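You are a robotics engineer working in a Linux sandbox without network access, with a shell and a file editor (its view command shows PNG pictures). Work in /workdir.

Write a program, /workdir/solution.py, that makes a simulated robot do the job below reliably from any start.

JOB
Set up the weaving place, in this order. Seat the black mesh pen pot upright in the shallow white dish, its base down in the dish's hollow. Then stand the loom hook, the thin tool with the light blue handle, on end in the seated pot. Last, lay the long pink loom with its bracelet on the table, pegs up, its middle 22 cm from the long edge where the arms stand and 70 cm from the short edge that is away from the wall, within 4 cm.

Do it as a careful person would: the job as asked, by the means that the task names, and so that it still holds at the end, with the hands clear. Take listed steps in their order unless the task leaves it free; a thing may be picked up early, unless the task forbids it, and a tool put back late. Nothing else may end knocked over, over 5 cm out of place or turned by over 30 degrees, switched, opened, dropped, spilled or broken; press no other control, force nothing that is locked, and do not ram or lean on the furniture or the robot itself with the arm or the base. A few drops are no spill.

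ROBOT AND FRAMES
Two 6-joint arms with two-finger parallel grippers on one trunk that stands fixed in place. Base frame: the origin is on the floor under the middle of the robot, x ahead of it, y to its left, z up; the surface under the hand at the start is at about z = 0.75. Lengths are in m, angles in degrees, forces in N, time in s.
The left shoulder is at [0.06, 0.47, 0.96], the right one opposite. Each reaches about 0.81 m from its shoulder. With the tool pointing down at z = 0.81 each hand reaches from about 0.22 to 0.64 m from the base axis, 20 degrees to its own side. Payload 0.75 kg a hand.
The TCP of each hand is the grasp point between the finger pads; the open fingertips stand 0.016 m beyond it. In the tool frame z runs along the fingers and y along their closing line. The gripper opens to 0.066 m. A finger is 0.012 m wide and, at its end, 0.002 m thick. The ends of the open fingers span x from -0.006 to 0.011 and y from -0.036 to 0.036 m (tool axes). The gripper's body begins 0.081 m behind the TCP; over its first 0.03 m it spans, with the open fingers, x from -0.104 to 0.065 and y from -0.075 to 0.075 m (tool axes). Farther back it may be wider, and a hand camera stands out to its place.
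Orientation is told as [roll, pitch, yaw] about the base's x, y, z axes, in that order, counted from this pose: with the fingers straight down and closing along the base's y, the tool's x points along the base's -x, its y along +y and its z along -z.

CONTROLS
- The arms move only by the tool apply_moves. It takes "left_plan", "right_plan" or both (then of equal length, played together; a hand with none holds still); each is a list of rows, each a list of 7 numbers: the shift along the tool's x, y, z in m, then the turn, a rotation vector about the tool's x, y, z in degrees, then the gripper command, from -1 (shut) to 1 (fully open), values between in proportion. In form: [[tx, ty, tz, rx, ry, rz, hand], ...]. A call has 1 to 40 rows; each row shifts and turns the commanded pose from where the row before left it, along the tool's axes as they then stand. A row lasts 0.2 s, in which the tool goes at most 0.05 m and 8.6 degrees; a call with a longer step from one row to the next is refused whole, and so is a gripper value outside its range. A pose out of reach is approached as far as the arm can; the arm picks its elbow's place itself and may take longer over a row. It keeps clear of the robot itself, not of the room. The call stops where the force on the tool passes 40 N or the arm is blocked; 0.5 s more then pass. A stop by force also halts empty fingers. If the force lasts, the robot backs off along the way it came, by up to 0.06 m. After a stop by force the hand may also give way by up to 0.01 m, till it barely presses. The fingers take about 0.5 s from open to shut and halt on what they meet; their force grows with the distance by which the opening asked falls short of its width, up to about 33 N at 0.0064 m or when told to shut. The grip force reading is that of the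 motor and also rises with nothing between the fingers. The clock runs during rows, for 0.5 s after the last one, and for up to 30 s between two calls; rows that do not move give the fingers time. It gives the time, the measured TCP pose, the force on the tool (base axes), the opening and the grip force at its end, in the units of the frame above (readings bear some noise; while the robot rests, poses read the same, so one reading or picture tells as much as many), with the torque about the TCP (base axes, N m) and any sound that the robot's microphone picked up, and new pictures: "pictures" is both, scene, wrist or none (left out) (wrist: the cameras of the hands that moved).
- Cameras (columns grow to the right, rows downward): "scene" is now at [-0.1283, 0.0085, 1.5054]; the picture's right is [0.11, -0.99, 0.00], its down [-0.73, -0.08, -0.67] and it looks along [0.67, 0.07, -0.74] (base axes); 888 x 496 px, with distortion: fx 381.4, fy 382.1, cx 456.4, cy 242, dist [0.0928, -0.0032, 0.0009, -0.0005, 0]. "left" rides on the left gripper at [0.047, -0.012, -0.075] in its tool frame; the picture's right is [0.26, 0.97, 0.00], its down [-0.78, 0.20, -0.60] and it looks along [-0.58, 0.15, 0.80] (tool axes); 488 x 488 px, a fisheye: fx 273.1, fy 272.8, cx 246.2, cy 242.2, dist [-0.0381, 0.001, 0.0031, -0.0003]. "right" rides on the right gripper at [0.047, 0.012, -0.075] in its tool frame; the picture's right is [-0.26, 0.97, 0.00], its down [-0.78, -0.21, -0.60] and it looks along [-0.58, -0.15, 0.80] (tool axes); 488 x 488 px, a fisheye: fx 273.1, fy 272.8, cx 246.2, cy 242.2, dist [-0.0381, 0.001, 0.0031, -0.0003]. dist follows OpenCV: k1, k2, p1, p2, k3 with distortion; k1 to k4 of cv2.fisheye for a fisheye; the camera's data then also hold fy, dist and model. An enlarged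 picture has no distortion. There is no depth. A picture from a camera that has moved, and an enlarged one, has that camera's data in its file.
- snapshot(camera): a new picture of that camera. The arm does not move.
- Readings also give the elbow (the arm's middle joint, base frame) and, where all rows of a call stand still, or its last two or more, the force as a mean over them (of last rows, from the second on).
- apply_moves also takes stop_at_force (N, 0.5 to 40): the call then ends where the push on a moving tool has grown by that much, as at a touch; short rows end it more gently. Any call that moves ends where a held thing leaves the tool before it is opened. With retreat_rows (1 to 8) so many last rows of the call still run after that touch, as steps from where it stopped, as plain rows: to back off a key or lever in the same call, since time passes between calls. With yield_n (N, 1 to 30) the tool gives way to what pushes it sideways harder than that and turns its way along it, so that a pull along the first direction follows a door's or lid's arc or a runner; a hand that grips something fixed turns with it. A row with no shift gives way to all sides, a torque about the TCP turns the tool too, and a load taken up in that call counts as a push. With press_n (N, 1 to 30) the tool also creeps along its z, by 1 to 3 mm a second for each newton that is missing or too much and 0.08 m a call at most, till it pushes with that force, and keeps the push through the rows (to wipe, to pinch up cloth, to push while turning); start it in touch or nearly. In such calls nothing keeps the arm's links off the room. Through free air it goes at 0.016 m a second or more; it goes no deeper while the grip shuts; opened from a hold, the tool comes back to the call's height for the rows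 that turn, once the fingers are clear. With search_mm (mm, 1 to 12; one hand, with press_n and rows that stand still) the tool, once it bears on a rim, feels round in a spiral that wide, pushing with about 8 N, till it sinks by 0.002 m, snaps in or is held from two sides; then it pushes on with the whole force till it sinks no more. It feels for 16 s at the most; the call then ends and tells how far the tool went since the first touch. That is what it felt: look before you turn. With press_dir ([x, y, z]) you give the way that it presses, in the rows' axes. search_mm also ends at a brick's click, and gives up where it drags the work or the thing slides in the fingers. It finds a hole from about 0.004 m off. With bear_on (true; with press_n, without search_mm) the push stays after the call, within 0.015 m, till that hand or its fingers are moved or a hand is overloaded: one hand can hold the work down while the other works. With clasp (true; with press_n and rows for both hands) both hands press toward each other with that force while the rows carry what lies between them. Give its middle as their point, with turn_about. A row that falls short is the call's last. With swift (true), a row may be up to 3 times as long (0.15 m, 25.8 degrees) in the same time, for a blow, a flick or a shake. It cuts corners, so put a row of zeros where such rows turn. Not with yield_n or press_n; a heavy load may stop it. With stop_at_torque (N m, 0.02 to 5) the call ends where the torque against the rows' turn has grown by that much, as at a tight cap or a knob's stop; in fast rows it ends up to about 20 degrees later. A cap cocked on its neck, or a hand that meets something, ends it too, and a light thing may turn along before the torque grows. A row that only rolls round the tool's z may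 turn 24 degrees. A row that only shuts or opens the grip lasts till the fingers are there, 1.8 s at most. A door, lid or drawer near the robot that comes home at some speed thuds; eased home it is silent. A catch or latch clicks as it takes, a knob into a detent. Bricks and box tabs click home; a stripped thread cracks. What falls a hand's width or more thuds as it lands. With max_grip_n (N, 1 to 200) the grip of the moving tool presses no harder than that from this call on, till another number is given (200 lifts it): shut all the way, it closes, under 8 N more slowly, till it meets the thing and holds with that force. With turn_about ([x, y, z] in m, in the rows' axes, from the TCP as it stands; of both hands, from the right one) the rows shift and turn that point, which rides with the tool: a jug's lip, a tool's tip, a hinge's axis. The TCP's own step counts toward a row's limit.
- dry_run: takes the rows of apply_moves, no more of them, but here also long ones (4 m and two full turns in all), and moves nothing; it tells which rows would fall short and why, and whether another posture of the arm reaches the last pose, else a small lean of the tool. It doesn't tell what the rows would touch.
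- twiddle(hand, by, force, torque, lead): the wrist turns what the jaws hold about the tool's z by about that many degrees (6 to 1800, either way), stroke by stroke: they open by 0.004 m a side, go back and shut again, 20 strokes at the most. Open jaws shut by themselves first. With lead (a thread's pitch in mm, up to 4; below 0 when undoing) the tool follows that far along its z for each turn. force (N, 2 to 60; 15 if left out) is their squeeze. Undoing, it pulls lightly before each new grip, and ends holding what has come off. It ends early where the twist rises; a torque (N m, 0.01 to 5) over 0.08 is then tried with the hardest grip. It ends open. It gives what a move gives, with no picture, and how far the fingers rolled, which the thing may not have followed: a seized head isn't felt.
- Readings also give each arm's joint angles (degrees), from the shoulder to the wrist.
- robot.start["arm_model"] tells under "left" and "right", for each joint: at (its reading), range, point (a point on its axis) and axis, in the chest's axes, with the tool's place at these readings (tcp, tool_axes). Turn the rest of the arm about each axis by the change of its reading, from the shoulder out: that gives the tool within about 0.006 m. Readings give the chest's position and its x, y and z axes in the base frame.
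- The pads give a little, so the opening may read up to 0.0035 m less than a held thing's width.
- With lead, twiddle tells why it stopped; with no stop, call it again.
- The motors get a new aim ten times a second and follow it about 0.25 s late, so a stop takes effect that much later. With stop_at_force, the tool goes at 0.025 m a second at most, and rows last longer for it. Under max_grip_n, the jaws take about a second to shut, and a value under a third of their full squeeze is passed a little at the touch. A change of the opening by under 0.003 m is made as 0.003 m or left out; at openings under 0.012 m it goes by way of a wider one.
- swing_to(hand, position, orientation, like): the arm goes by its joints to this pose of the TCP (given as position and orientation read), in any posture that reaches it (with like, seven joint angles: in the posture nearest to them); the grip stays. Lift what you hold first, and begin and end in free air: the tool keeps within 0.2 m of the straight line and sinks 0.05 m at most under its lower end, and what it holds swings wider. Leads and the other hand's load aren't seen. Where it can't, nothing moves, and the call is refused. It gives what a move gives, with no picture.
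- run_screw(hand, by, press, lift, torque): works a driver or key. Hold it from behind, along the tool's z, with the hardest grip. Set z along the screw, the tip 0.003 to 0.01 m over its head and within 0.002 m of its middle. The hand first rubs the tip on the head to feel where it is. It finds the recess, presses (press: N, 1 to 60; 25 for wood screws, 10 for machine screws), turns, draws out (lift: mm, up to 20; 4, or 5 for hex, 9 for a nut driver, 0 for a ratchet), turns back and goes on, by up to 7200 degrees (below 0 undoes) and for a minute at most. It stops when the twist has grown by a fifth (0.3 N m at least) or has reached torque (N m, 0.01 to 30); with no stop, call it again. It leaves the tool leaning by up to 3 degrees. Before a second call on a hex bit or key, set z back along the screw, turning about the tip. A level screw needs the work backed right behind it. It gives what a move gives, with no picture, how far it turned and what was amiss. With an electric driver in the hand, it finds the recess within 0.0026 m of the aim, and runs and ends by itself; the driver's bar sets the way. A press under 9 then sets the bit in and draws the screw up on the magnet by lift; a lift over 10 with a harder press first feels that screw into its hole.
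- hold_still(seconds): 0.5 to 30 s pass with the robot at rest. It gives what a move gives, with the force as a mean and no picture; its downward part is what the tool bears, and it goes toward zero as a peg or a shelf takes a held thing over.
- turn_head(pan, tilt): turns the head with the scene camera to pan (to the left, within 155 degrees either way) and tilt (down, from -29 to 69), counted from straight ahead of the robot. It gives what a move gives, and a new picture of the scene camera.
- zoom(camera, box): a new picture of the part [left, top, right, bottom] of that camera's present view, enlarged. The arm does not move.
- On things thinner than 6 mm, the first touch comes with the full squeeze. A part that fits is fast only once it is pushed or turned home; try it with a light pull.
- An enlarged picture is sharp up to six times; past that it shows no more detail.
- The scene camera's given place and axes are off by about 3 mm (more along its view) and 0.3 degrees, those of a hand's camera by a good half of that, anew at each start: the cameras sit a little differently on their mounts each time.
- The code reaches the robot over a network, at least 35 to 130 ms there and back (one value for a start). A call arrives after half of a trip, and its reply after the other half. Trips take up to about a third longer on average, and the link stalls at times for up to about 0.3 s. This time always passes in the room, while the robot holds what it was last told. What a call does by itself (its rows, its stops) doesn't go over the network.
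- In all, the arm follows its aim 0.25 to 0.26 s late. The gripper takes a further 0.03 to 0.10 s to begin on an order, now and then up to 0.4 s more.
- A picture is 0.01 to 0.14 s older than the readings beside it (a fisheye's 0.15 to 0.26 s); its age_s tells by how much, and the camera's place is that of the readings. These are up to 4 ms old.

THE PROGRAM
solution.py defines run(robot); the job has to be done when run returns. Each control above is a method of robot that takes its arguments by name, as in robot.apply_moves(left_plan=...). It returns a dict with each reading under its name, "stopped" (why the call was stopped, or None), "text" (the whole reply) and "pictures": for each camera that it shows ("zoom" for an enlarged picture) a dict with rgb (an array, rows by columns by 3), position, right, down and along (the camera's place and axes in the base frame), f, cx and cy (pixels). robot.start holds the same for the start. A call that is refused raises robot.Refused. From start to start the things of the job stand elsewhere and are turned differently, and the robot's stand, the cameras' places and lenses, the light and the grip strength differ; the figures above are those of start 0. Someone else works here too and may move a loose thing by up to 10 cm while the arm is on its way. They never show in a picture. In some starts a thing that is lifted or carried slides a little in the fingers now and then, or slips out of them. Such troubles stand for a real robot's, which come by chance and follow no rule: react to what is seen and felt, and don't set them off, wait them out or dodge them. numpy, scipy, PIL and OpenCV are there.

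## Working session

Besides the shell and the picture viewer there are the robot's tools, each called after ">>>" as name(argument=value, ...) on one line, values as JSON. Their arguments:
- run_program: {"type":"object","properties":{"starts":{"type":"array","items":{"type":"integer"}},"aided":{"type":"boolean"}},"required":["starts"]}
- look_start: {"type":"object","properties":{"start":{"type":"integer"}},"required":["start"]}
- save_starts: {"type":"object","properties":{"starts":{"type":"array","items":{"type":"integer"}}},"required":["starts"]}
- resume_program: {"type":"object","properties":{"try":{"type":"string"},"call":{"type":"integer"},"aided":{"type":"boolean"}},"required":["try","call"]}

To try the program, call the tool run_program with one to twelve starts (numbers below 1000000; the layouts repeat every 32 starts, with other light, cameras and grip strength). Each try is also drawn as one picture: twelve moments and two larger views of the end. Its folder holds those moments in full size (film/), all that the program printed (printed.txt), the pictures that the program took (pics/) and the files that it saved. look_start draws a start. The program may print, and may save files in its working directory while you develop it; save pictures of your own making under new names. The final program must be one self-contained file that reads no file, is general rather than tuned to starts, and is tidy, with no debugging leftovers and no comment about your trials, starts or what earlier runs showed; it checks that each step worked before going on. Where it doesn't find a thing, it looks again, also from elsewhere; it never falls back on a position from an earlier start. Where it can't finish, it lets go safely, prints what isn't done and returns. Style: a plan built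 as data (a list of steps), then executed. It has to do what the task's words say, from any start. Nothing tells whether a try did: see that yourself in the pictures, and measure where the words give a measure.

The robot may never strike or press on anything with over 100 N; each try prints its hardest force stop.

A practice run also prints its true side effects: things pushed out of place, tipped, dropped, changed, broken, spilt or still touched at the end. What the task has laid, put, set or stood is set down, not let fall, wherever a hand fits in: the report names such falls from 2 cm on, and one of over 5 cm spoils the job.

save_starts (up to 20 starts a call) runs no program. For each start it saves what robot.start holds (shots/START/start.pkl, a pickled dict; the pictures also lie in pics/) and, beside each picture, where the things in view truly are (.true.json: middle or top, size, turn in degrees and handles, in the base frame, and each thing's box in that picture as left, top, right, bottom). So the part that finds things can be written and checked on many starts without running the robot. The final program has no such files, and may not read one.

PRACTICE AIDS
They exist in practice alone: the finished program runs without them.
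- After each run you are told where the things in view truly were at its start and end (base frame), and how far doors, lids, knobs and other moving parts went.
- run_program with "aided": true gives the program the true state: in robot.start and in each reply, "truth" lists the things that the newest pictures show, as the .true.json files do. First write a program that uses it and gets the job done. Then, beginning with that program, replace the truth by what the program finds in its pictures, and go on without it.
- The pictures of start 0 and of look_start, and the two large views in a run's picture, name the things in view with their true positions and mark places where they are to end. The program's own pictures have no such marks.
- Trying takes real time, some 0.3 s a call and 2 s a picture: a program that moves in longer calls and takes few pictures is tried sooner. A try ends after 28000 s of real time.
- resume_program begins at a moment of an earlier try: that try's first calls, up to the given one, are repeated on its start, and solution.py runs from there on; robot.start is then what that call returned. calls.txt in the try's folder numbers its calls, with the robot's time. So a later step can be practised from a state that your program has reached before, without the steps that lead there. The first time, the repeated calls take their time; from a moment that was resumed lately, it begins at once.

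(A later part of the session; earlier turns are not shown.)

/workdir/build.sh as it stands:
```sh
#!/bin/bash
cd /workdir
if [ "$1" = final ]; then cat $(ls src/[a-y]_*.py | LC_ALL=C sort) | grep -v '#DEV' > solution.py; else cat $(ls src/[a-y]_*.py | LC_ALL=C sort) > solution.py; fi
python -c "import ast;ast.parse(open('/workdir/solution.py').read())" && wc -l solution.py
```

```bash
cd /workdir && grep -n "" runs/023_start121/log.txt | cut -c1-220 | sed -n '1,62p'; grep -n -B14 -A12 "STOP" runs/023_start121/log.txt | cut -c1-520 | head -60; cat runs/019_start121/printed.txt
```

```text
1:   dish fits [np.float64(0.81), np.float64(0.21), np.float64(0.25)]
2:   trace_pot [0.16] [0.04 0.19 0.24] [-25.4 -12.9   0. ] [13.3  9. ]
3:   trace_pot [0.64 0.66 0.08 0.11 0.13 0.17 0.09 0.12 0.07 0.07 0.08 0.12] [0.81 0.72 0.46] [ 0.3  1.5 -0. ] [ 0.9 -0.5]
4:   seated? [242.556  65.785   0.   ] [ 0.905 -0.478]
5:   TRUTH pot est-true [-2.9  6.1 -0. ] tilt 0 yaw 170.0 [0.75, 0.848]
6:Going to seat the pen pot in the dish.
7:   move 15.5 left [0.582 0.179 0.99 ] [30.  0. -0.] err [-1.7  1.7 -0.7] [-0.1  0.2  0. ] open 0.034
8:   look left True [0. 0. 0.] [0. 0. 0.]
9:   move 19.1 left [0.661 0.135 0.931] [43.9  0.  -0.6] err [-0.6 -0.4 -0.3] [-0.3  0.2 -0.4] open 0.034
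10:   look left True [-4.685  4.791  4.712] [ 0.322 -1.112  0.907]
11:   trace_pot [0.61 0.61 0.61] [0.75 0.79 0.58 0.62 0.58 0.32] [ 1.2  0.5 -1. ] [ 0.8 -0.7]
12:   move 22.5 left [0.667 0.132 0.895] [43.9  0.  -0.3] err [-0.1  0.4  0.5] [-0.1  0.2  0. ] open 0.034
13:   look left True [-6.305  7.155  5.588] [ 0.244 -1.065  0.788]
14:   trace_pot [0.62 0.63 0.62] [0.72 0.75 0.67 0.68 0.74 0.19] [ 0.3 -0.9  0.6] [ 0.2 -0.3]
15:   move 25.8 left [0.675 0.127 0.879] [44.6  0.  -0.6] err [ 0.2 -0.7  0.7] [ 0.1 -0.  -0.2] open 0.034
16:   move 27.4 left [0.675 0.127 0.849] [44.6  0.  -0.6] err [-0.9  0.2 -1.4] [-0.4 -0.1  0. ] open 0.034
17:   move 28.8 left [0.675 0.127 0.841] [44.6  0.  -0.6] err [-0.2 -0.3  0.3] [-0.1 -0.1  0. ] open 0.034
18:   closed 0.008 33.3
19:   move 33.1 left [0.671 0.13  0.913] [46.9  0.  -0.9] err [-0.1  1.4 -2.7] [-0.4 -0.2  0. ] open 0.007
20:   look left True [-6.467  6.328  5.66 ] [ 0.007 -1.034  0.784]
21:   trace_pot [0.5 0.5] [0.44 0.38 0.6  0.56 0.5  0.53] [-2.8  3.6  0. ] [-4.3  2.7]
22:   TRUTH held pot est-true [-2.5  6.6 -0.1] tilt 6 yaw 165.0 [0.815, 0.923]
23:   engaged 0.02 Pot(foot=array([ 0.065, -0.037,  0.063]), axis=array([-0.675,  0.006, -0.738]))
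24:   move 37.0 left [0.671 0.128 0.916] [45.5  0.  -0.6] err [ 0.1  1.  -1.4] [-0.5  0.1  0.5] open 0.007
25:   move 41.3 left [0.441 0.05  0.913] [41.5  0.  -0.3] err [-1.9 -0.  -2.9] [-0.4 -0.1 -0.2] open 0.006
26:   look left True [-6.387  6.661  5.743] [-0.006 -0.997  0.783]
27:   trace_pot [0.47 0.47] [0.42 0.39 0.54 0.51 0.47 0.51] [-3.9  2.6 -1. ] [-2.2  3.2]
28:   TRUTH held pot est-true [-1.1  4.7 -0.4] tilt 4 yaw 146.0 [0.815, 0.92]
29:   engaged 0.02 Pot(foot=array([ 0.059, -0.038,  0.07 ]), axis=array([-0.62 ,  0.015, -0.785]))
30:   dish fits [np.float64(0.64)]
31:   dish [ 0.233 -0.21   0.   ]
32:   move 46.0 left [0.44  0.052 0.872] [37.2  0.   0.4] err [-0.3  0.6 -1.5] [-0.3 -0.   0.3] open 0.006
33:   look left True [-5.29   3.524  4.97 ] [-0.297 -1.082  0.658]
34:   trace_pot [0.38 0.38] [0.28 0.32 0.31 0.49 0.43 0.49] [-4.8  3.1 -0.1] [ 0.8 -0.5]
35:   TRUTH held pot est-true [-1.8  4.9 -1.1] tilt 0 yaw 146.0 [0.779, 0.877]
36:   engaged 0.019 Pot(foot=array([ 0.06, -0.04,  0.07]), axis=array([-0.628,  0.021, -0.778]))
37:   move 50.3 left [0.441 0.052 0.865] [37.8  0.   1. ] err [-0.1 -0.  -1.6] [-0.3  0.1  0.6] open 0.005
38:   move 51.6 left [0.441 0.052 0.857] [37.8  0.   1. ] err [ 0.5 -0.8  2.9] [0.4 0.1 0.1] open 0.005
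39:   TRUTH pot down est-true [-3.4  6.4 -0. ] tilt 4 yaw 146.0 [0.763, 0.869]
40:   move 53.0 left [0.441 0.052 0.861] [37.8  0.   1. ] err [-0.3 -0.2 -0.7] [-0.2  0.3  0. ] open 0.005
41:   move 57.2 left [0.441 0.051 0.916] [37.8  0.   1. ] err [-0.3 -0.9  1.3] [-0.  -0.1 -0.2] open 0.029
42:   move 59.0 left [0.441 0.051 0.99 ] [37.8  0.   1. ] err [-0.5  0.8  0.8] [-0.   0.   0.1] open 0.029
43:   dish fits [np.float64(0.75), np.float64(0.24), np.float64(0.12)]
44:   trace_pot [0.5] [0.46 0.58 0.46] [ 0.9 -3.6 -0. ] [-3.7  5.4]
45:   seated? [ 0.876 -3.558 15.   ] [-3.733  5.377]
46:   TRUTH pot est-true [-2.3  5.4 -0.3] tilt 8 yaw 146.0 [0.759, 0.869]
47:   standing cover 0.0 [0.006 0.    0.004] [0.197 0.092 0.976]
48:Going to seat the pen pot in the dish.
49:   move 69.3 left [0.382 0.117 0.99 ] [30.   0.  -2.8] err [0.3 0.1 0.4] [-0.2 -0.1 -0.2] open 0.034
50:   look left True [-4.884  3.943  4.602] [-0.26  -1.136  0.622]
51:   move 72.8 left [0.44  0.055 0.936] [35.4  0.  -2.1] err [ 0.8 -0.   1.7] [-0.2  0.2  0.1] open 0.034
52:   look left True [-4.216  2.652  4.832] [ 0.255 -1.111  0.775]
53:   trace_pot [0.5 0.5 0.5] [0.43 0.58 0.5  0.49 0.61 0.39] [ 0.3  0.2 -0.3] [-3.7  5.3]
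54:   move 76.5 left [0.44  0.055 0.901] [35.4  0.  -2.5] err [-0.1  0.1  1.2] [-0.   0.1 -0.2] open 0.034
55:   look left True [-4.743  3.118  5.034] [-0.044 -1.041  0.661]
56:   trace_pot [0.55 0.55 0.55] [0.43 0.54 0.44 0.81 0.72 0.38] [ 0.5  0.3 -0. ] [-3.9  5.1]
57:   move 80.0 left [0.44  0.055 0.884] [35.3  0.  -2. ] err [-0.8  0.9 -0.1] [-0.2 -0.1  0.1] open 0.034
58:   move 81.5 left [0.44  0.055 0.854] [35.3  0.  -2. ] err [-0.5  0.7 -0.9] [-0.2 -0.1  0.1] open 0.034
59:   move 83.2 left [0.44  0.055 0.846] [35.3  0.  -2. ] err [-0.3  0.1 -0.7] [-0.  -0.1  0. ] open 0.034
60:   closed 0.005 33.2
61:   move 87.6 left [0.445 0.048 0.93 ] [29.   0.  -0.9] err [-0.6  0.5 -0.9] [-0.2 -0.   0.4] open 0.004
62:   look left True [-4.885  3.355  4.654] [-0.101 -1.079  0.614]
159-   move 194.4 right [ 0.42  -0.117  0.888] [ 23.8  -3.  -20.4] err [-0.5  0.1 -0.4] [-0.1 -0.   0.2] open 0.066
160-   look right True [ 0.752 -2.032  0.887] [-4.679  0.089  3.519]
161-   trace_loom 106 0 0
162-   move 197.4 right [ 0.42  -0.117  0.828] [ 23.7  -4.2 -21.6] err [ 0.6  0.7 -0.2] [0.  0.1 0.1] open 0.066
163-   look right True [ 1.356 -6.834  0.761] [-3.668  0.072  4.402]
164-   trace_loom 115 0 0
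165-   move 199.9 right [ 0.421 -0.117  0.81 ] [ 23.6  -5.3 -22.7] err [-0.1  1.1 -0.4] [0.  0.2 0. ] open 0.066
166-   move 201.5 right [ 0.421 -0.117  0.776] [ 23.6  -5.3 -22.7] err [-0.1  0.5 -0.8] [-0.2  0.1 -0. ] open 0.066
167-   move 202.9 right [ 0.421 -0.117  0.766] [ 23.6  -5.3 -22.7] err [0.1 0.2 1.9] [-0.1  0.  -0.2] open 0.066
168-   touched -0.116 [0.56, 1.0, 8.53]
169-   move 204.1 right [ 0.421 -0.117  0.77 ] [ 23.6  -5.3 -22.7] err [-0.8 -0.9 -1.6] [-0.2  0.2  0.4] open 0.066
170-   move 205.3 right [ 0.421 -0.117  0.77 ] [ 23.6  -5.3 -22.7] err [ 0.8 -0.1  0.2] [-0.2 -0.2 -0.4] open 0.066
171-   closed 0.046 25.9
172-   move 209.0 right [ 0.434 -0.125  0.773] [ 23.3  -6.1 -24.5] err [0.8 0.2 0. ] [-0.1 -0.1 -0.4] open 0.046
173:   STOP [('stopped', 'stopped in row 5 (right hand): the held thing left the tool; the commanded pose is now the measured one'), ('time', 211.0), ('right_position', [0.4259, -0.1191, 0.7967]), ('right_orientation', [-4.8, -23.4, 67.9]), ('right_wrist_force', [0.9, 1.9, 0.1]), ('right_mean force', [9.12, 6.9, -8.66]), ('right_torque', [-0.1, -0.02, 0.08]), ('right_opening', 0.0413), ('right_gripper_force', 0.1), ('right_joint angles', [41.5, 31.8, 0.0, 101.1, 13.9, 24.6, -36.9]), ('right_elbow', [0.216, -0.3321,
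174-Trouble: the right arm stopped: stopped in row 5 (right hand): the held thing left the tool; the commanded pose is now the measured one
175-   move 216.3 right [ 0.434 -0.124  0.99 ] [ 23.3  -6.1 -24.5] err [ 0.3 -0.9  9.8] [ 1.   0.  -0.3] open 0.065
176-   dish fits [np.float64(0.6), np.float64(0.19), np.float64(0.18)]
177-   trace_pot [0.52] [0.42 0.65 0.5 ] [-0.6  1.2 -0. ] [-1.  -1.3]
178-   seated? [-0.585  1.156 15.   ] [-1.02  -1.278]
179-   TRUTH pot est-true [-0.5  5.  -0. ] tilt 0 yaw 142.0 [0.765, 0.863]
180-   standing cover 1.0 [ 0.033 -0.     0.004] [-0.378  0.268  0.886]
181-   trace_loom 177 0 0
182-   laid? [ 0.438 -0.118  0.75 ] [ 0.569 -0.034  0.75 ] 63.0
183-Going to lay the loom in its place.
184-   goal [0. 0. 0.] 51.0 63.0
185-   move 226.9 right [ 0.378 -0.177  0.99 ] [ 24.9  -7.6 -26. ] err [ 1.  -0.  -0.1] [-0.   0.2 -0.3] open 0.065
186-   look right True [ 2.243 -9.374  1.01 ] [-2.783 -0.033  4.964]
187-   move 230.4 right [ 0.435 -0.125  0.888] [ 24.7  -5.3 -23.8] err [-0.9 -0.1 -0.5] [ 0.  -0.3 -0.2] open 0.065
188-   look right True [ 2.734 -1.978  2.697] [-4.701 -0.392  3.495]
189-   trace_loom 138 0 0
190-   move 233.4 right [ 0.434 -0.125  0.828] [ 24.8  -6.6 -25.1] err [-0.8  0.2  0.7] [ 0.2  0.2 -0.2] open 0.065
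191-   look right True [ 2.879 -7.018  1.673] [-3.585 -0.237  4.499]
192-   trace_loom 151 0 0
193-   move 235.9 right [ 0.435 -0.125  0.81 ] [ 24.5  -7.7 -26.2] err [-0.1 -0.7  0.6] [-0.1  0.  -0.4] open 0.065
194-   move 237.4 right [ 0.435 -0.125  0.776] [ 24.5  -7.7 -26.2] err [0.7 0.1 0.6] [0.1 0.  0. ] open 0.065
195-   move 238.9 right [ 0.435 -0.125  0.766] [ 24.5  -7.7 -26.2] err [0.2 0.  1.6] [ 0. -0. -0.] open 0.065
196-   touched -0.439 [0.87, -0.47, 7.54]
197-   move 240.1 right [ 0.435 -0.125  0.77 ] [ 24.5  -7.7 -26.2] err [-0.6 -0.9 -1. ] [-0.4  0.2 -0.1] open 0.065
198-   closed 0.046 25.8
199-   move 243.1 right [ 0.437 -0.126  0.771] [ 24.5  -7.9 -26.5] err [-0.2 -0.6 -0.7] [-0.1 -0.1 -0.4] open 0.046
200:   STOP [('stopped', 'stopped in row 5 (right hand): the held thing left the tool; the commanded pose is now the measured one'), ('time', 245.4), ('right_position', [0.4274, -0.1209, 0.7956]), ('right_orientation', [-4.6, -25.0, 69.8]), ('right_wrist_force', [3.1, 1.3, 0.2]), ('right_mean force', [-2.94, -1.66, -10.04]), ('right_torque', [-0.09, 0.23, 0.05]), ('right_opening', 0.0406), ('right_gripper_force', 0.1), ('right_joint angles', [40.4, 31.7, 0.0, 102.1, 20.3, 23.3, -45.5]), ('right_elbow', [0.2189, -0.
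201-Trouble: the right arm stopped: stopped in row 5 (right hand): the held thing left the tool; the commanded pose is now the measured one
202-   move 251.0 right [ 0.437 -0.125  0.99 ] [ 24.5  -7.9 -26.5] err [-0.6  0.7  9.8] [ 1.  -0.   0.4] open 0.064
203-   dish fits [np.float64(0.67), np.float64(0.18), np.float64(0.17)]
204-   trace_pot [0.53] [0.39 0.69 0.51] [-0.6  1.  -0. ] [-1.2 -1.1]
205-   seated? [-0.581  1.009 15.   ] [-1.207 -1.122]
206-   TRUTH pot est-true [-1.5  4.5 -0. ] tilt 0 yaw 142.0 [0.765, 0.863]
207-   standing cover 1.0 [ 0.033 -0.     0.004] [-0.38   0.27   0.885]
208-   trace_loom 177 0 0
209-   laid? [ 0.435 -0.117  0.75 ] [ 0.568 -0.035  0.75 ] 63.494
210-Going to lay the loom in its place.
211-   goal [0. 0. 0.] 51.494 63.494
212-   move 261.4 right [ 0.376 -0.177  0.99 ] [ 24.5  -7.8 -26.4] err [0.4 1.  0.8] [-0.  -0.  -0.1] open 0.064
Going to seat the pen pot in the dish.
Trouble: the pot is no longer where it was
Going to seat the pen pot in the dish.
Going to stand the loom hook in the pot.
Going to lay the loom in its place.
```

View /workdir/runs/023_start121/film.png

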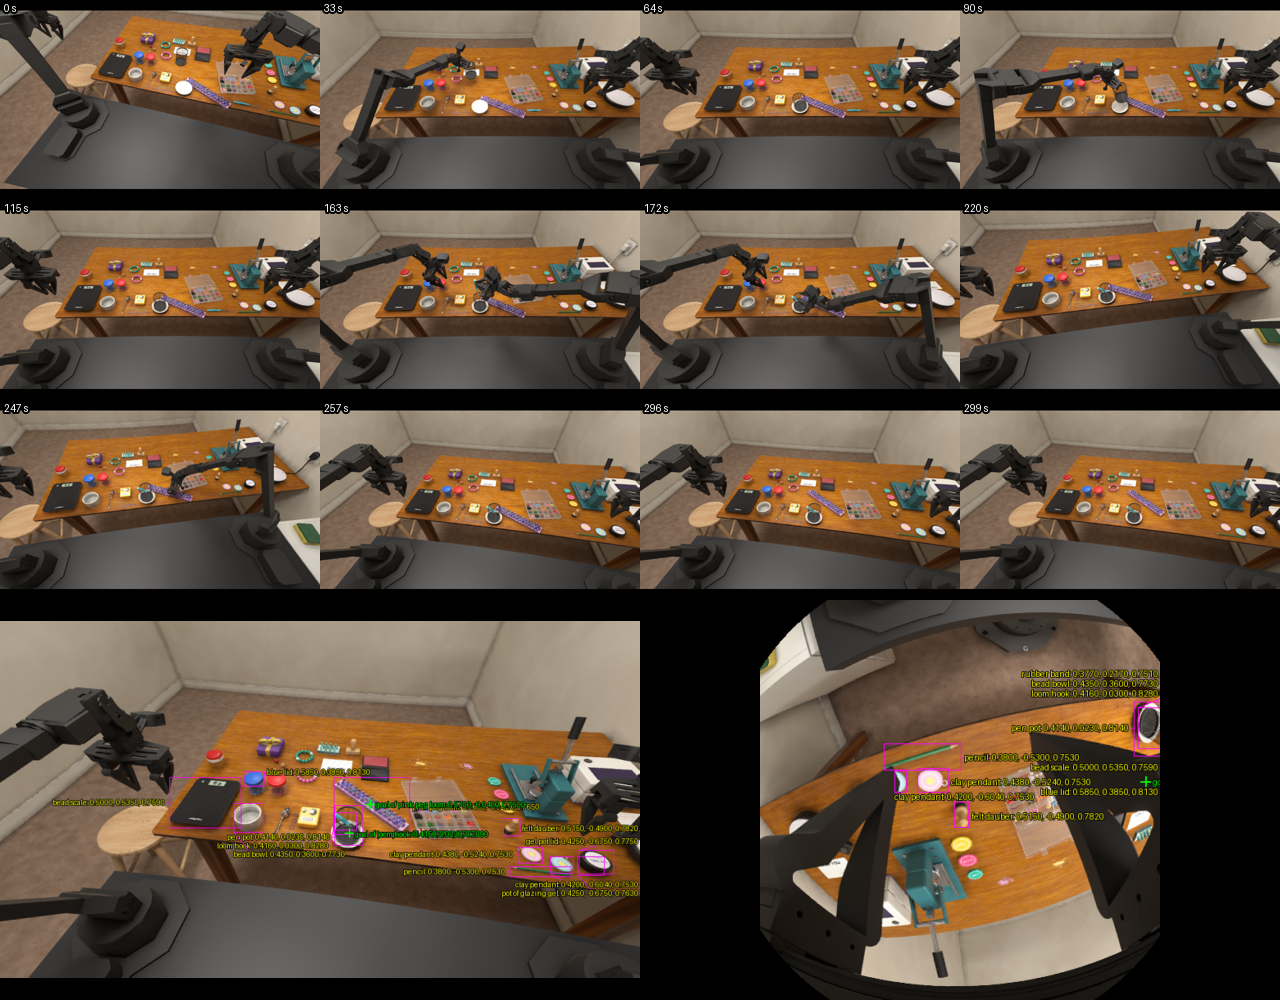

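```bash
cd /workdir && grep -l "held thing left" runs/0*/printed.txt | while read f; do echo "== $f"; cat $f | cut -c1-110; done; grep -h "loom over goal" runs/0[12]*/log.txt | awk '{print}' | cut -c1-120 | tail -50
```

```text
== runs/012_start1/printed.txt
Trouble: the hook does not hang in the fingers as it should
Trouble: the right arm stopped: stopped in row 13 (right hand): the held thing left the tool; the commanded po
Trouble: the right arm stopped: stopped in row 5 (right hand): the held thing left the tool; the commanded pos
== runs/012_start6/printed.txt
Trouble: the hook does not hang in the fingers as it should
Trouble: the right arm stopped: stopped in row 5 (right hand): the held thing left the tool; the commanded pos
Trouble: the hook does not hang in the fingers as it should
Trouble: the hook does not hang in the fingers as it should
Trouble: the hook does not hang in the fingers as it should
Trouble: the right arm stopped: out of reach
Trouble: the hook is not to be seen
Trouble: the hook is not to be seen
Trouble: the hook is not to be seen
Trouble: the hook is not to be seen
Not done: stand the loom hook in the pot.
Not done: lay the loom in its place.
== runs/012_start7/printed.txt
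Trouble: the pot is no longer where it was
Trouble: the hook does not hang in the fingers as it should
Trouble: the hook does not hang in the fingers as it should
Trouble: the hook does not hang in the fingers as it should
Trouble: the hook does not hang in the fingers as it should
Trouble: the hook does not hang in the fingers as it should
Trouble: the hook does not hang in the fingers as it should
Trouble: the right arm stopped: stopped in row 6 (right hand): the held thing left the tool; the commanded pos
Trouble: the hook does not hang in the fingers as it should
Trouble: the right arm stopped: stopped in row 8 (right hand): the held thing left the tool; the commanded pos
Trouble: the hook does not hang in the fingers as it should
Not done: stand the loom hook in the pot.
Not done: lay the loom in its place.
== runs/015_start1/printed.txt
Trouble: the right arm stopped: stopped in row 5 (right hand): the held thing left the tool; the commanded pos
== runs/015_start25/printed.txt
Trouble: the right arm stopped: stopped in row 4 (right hand): the held thing left the tool; the commanded pos
Trouble: the fingers missed the hook
Trouble: the right arm stopped: stopped in row 3 (right hand): the held thing left the tool; the commanded pos
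== runs/015_start6/printed.txt
Trouble: the right arm stopped: stopped in row 4 (right hand): the held thing left the tool; the commanded pos
Trouble: the right arm stopped: stopped in row 4 (right hand): the held thing left the tool; the commanded pos
== runs/016_start18/printed.txt
Trouble: the right arm stopped: stopped in row 4 (right hand): the held thing left the tool; the commanded pos
== runs/020_start122/printed.txt
Trouble: the hook is held too low to reach the pot's floor
Trouble: the right arm stopped: stopped in row 9 (right hand): the held thing left the tool; the commanded pos
== runs/021_start128/printed.txt
Going to seat the pen pot in the dish.
Going to stand the loom hook in the pot.
Trouble: the right arm stopped: stopped in row 8 (right hand): the held thing left the tool; the commanded pos
Going to stand the loom hook in the pot.
Going to lay the loom in its place.
== runs/022_start121/printed.txt
Trouble: the pot is no longer where it was
Trouble: the right arm stopped: stopped in row 7 (right hand): the held thing left the tool; the commanded pos
Trouble: the right arm stopped: stopped in row 5 (right hand): the held thing left the tool; the commanded pos
== runs/023_start121/printed.txt
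Trouble: the right arm stopped: stopped in row 5 (right hand): the held thing left the tool; the commanded pos
Trouble: the right arm stopped: stopped in row 5 (right hand): the held thing left the tool; the commanded pos
   TRUTH loom over goal est-true [4.7 5.8 5. ] tilt 1 yaw -37.0 [0.775, 0.805]
   TRUTH loom over goal est-true [11.4  3.4  5. ] tilt 0 yaw -40.0 [0.775, 0.806]
   TRUTH loom over goal est-true [10.9  6.3  9. ] tilt 1 yaw -37.0 [0.77, 0.802]
   TRUTH loom over goal est-true [ 3.6 -0.4  3. ] tilt 0 yaw -41.0 [0.777, 0.808]
   TRUTH loom over goal est-true [0.9 3.4 3. ] tilt 1 yaw -44.0 [0.776, 0.808]
   TRUTH loom over goal est-true [4.2 6.6 1. ] tilt 0 yaw -40.0 [0.778, 0.81]
   TRUTH loom over goal est-true [7.8 0.7 4. ] tilt 2 yaw -54.0 [0.775, 0.807]
   TRUTH loom over goal est-true [10.9  2.5  2. ] tilt 1 yaw -34.0 [0.776, 0.809]
   TRUTH loom over goal est-true [8.1 7.5 3. ] tilt 1 yaw -43.0 [0.777, 0.807]
   TRUTH loom over goal est-true [ 8.2  2.3 11. ] tilt 1 yaw -36.0 [0.767, 0.801]
   TRUTH loom over goal est-true [3.2 4.5 0. ] tilt 0 yaw -39.0 [0.779, 0.81]
   TRUTH loom over goal est-true [5.3 8.4 5. ] tilt 0 yaw -39.0 [0.775, 0.806]
   TRUTH loom over goal est-true [ 7.  -1.5  3. ] tilt 1 yaw -30.0 [0.775, 0.809]
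   TRUTH loom over goal est-true [0.1 1.  1. ] tilt 0 yaw -36.0 [0.778, 0.809]
   TRUTH loom over goal est-true [-3.3  6.1  0. ] tilt 1 yaw -38.0 [0.779, 0.81]
   TRUTH loom over goal est-true [ 9.2  1.6 19. ] tilt 1 yaw -44.0 [0.758, 0.794]
   TRUTH loom over goal est-true [2.  2.9 4. ] tilt 1 yaw -39.0 [0.776, 0.806]
   TRUTH loom over goal est-true [ 5.3 12.9 27. ] tilt 7 yaw -35.0 [0.75, 0.785]
   TRUTH loom over goal est-true [ 1.  -4.1  2. ] tilt 1 yaw -42.0 [0.776, 0.809]
   TRUTH loom over goal est-true [2.6 4.2 1. ] tilt 1 yaw -40.0 [0.779, 0.81]
   TRUTH loom over goal est-true [3.9 3.5 3. ] tilt 0 yaw -36.0 [0.776, 0.808]
   TRUTH loom over goal est-true [0.6 8.4 2. ] tilt 0 yaw -39.0 [0.778, 0.808]
   TRUTH loom over goal est-true [2.  7.7 6. ] tilt 1 yaw -43.0 [0.773, 0.805]
   TRUTH loom over goal est-true [3.3 7.6 1. ] tilt 1 yaw -38.0 [0.778, 0.811]
   TRUTH loom over goal est-true [ 1.8 -1.5  2. ] tilt 1 yaw -42.0 [0.778, 0.809]
   TRUTH loom over goal est-true [3.9 0.3 3. ] tilt 1 yaw -38.0 [0.777, 0.808]
   TRUTH loom over goal est-true [-3.7  8.1  2. ] tilt 1 yaw -37.0 [0.778, 0.809]
   TRUTH loom over goal est-true [1.8 1.8 2. ] tilt 1 yaw -35.0 [0.777, 0.81]
   TRUTH loom over goal est-true [6.  1.7 4. ] tilt 1 yaw -40.0 [0.776, 0.807]
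   TRUTH loom over goal est-true [7.5 2.3 5. ] tilt 1 yaw -38.0 [0.775, 0.806]
   TRUTH loom over goal est-true [ 3.5 10.7  0. ] tilt 0 yaw -34.0 [0.779, 0.81]
   TRUTH loom over goal est-true [ 7.  -2.9  4. ] tilt 0 yaw -38.0 [0.776, 0.806]
   TRUTH loom over goal est-true [3.5 3.2 4. ] tilt 0 yaw -40.0 [0.775, 0.807]
   TRUTH loom over goal est-true [1.8 3.7 3. ] tilt 1 yaw -41.0 [0.776, 0.808]
   TRUTH loom over goal est-true [5.8 6.5 3. ] tilt 0 yaw -35.0 [0.777, 0.807]
   TRUTH loom over goal est-true [3.8 9.1 5. ] tilt 2 yaw -38.0 [0.773, 0.806]
   TRUTH loom over goal est-true [5.4 0.2 4. ] tilt 0 yaw -34.0 [0.776, 0.806]
   TRUTH loom over goal est-true [ 6.5  9.5 11. ] tilt 2 yaw -36.0 [0.766, 0.802]
   TRUTH loom over goal est-true [-1.3  5.   3. ] tilt 0 yaw -39.0 [0.776, 0.808]
   TRUTH loom over goal est-true [-0.4  5.4  1. ] tilt 0 yaw -37.0 [0.778, 0.809]
   TRUTH loom over goal est-true [ 9.7 -1.2  4. ] tilt 0 yaw -36.0 [0.775, 0.807]
```

```bash
cd /workdir && ./build.sh final && python lint.py; cp solution.py final_024.py
```

```text
1192 solution.py
```

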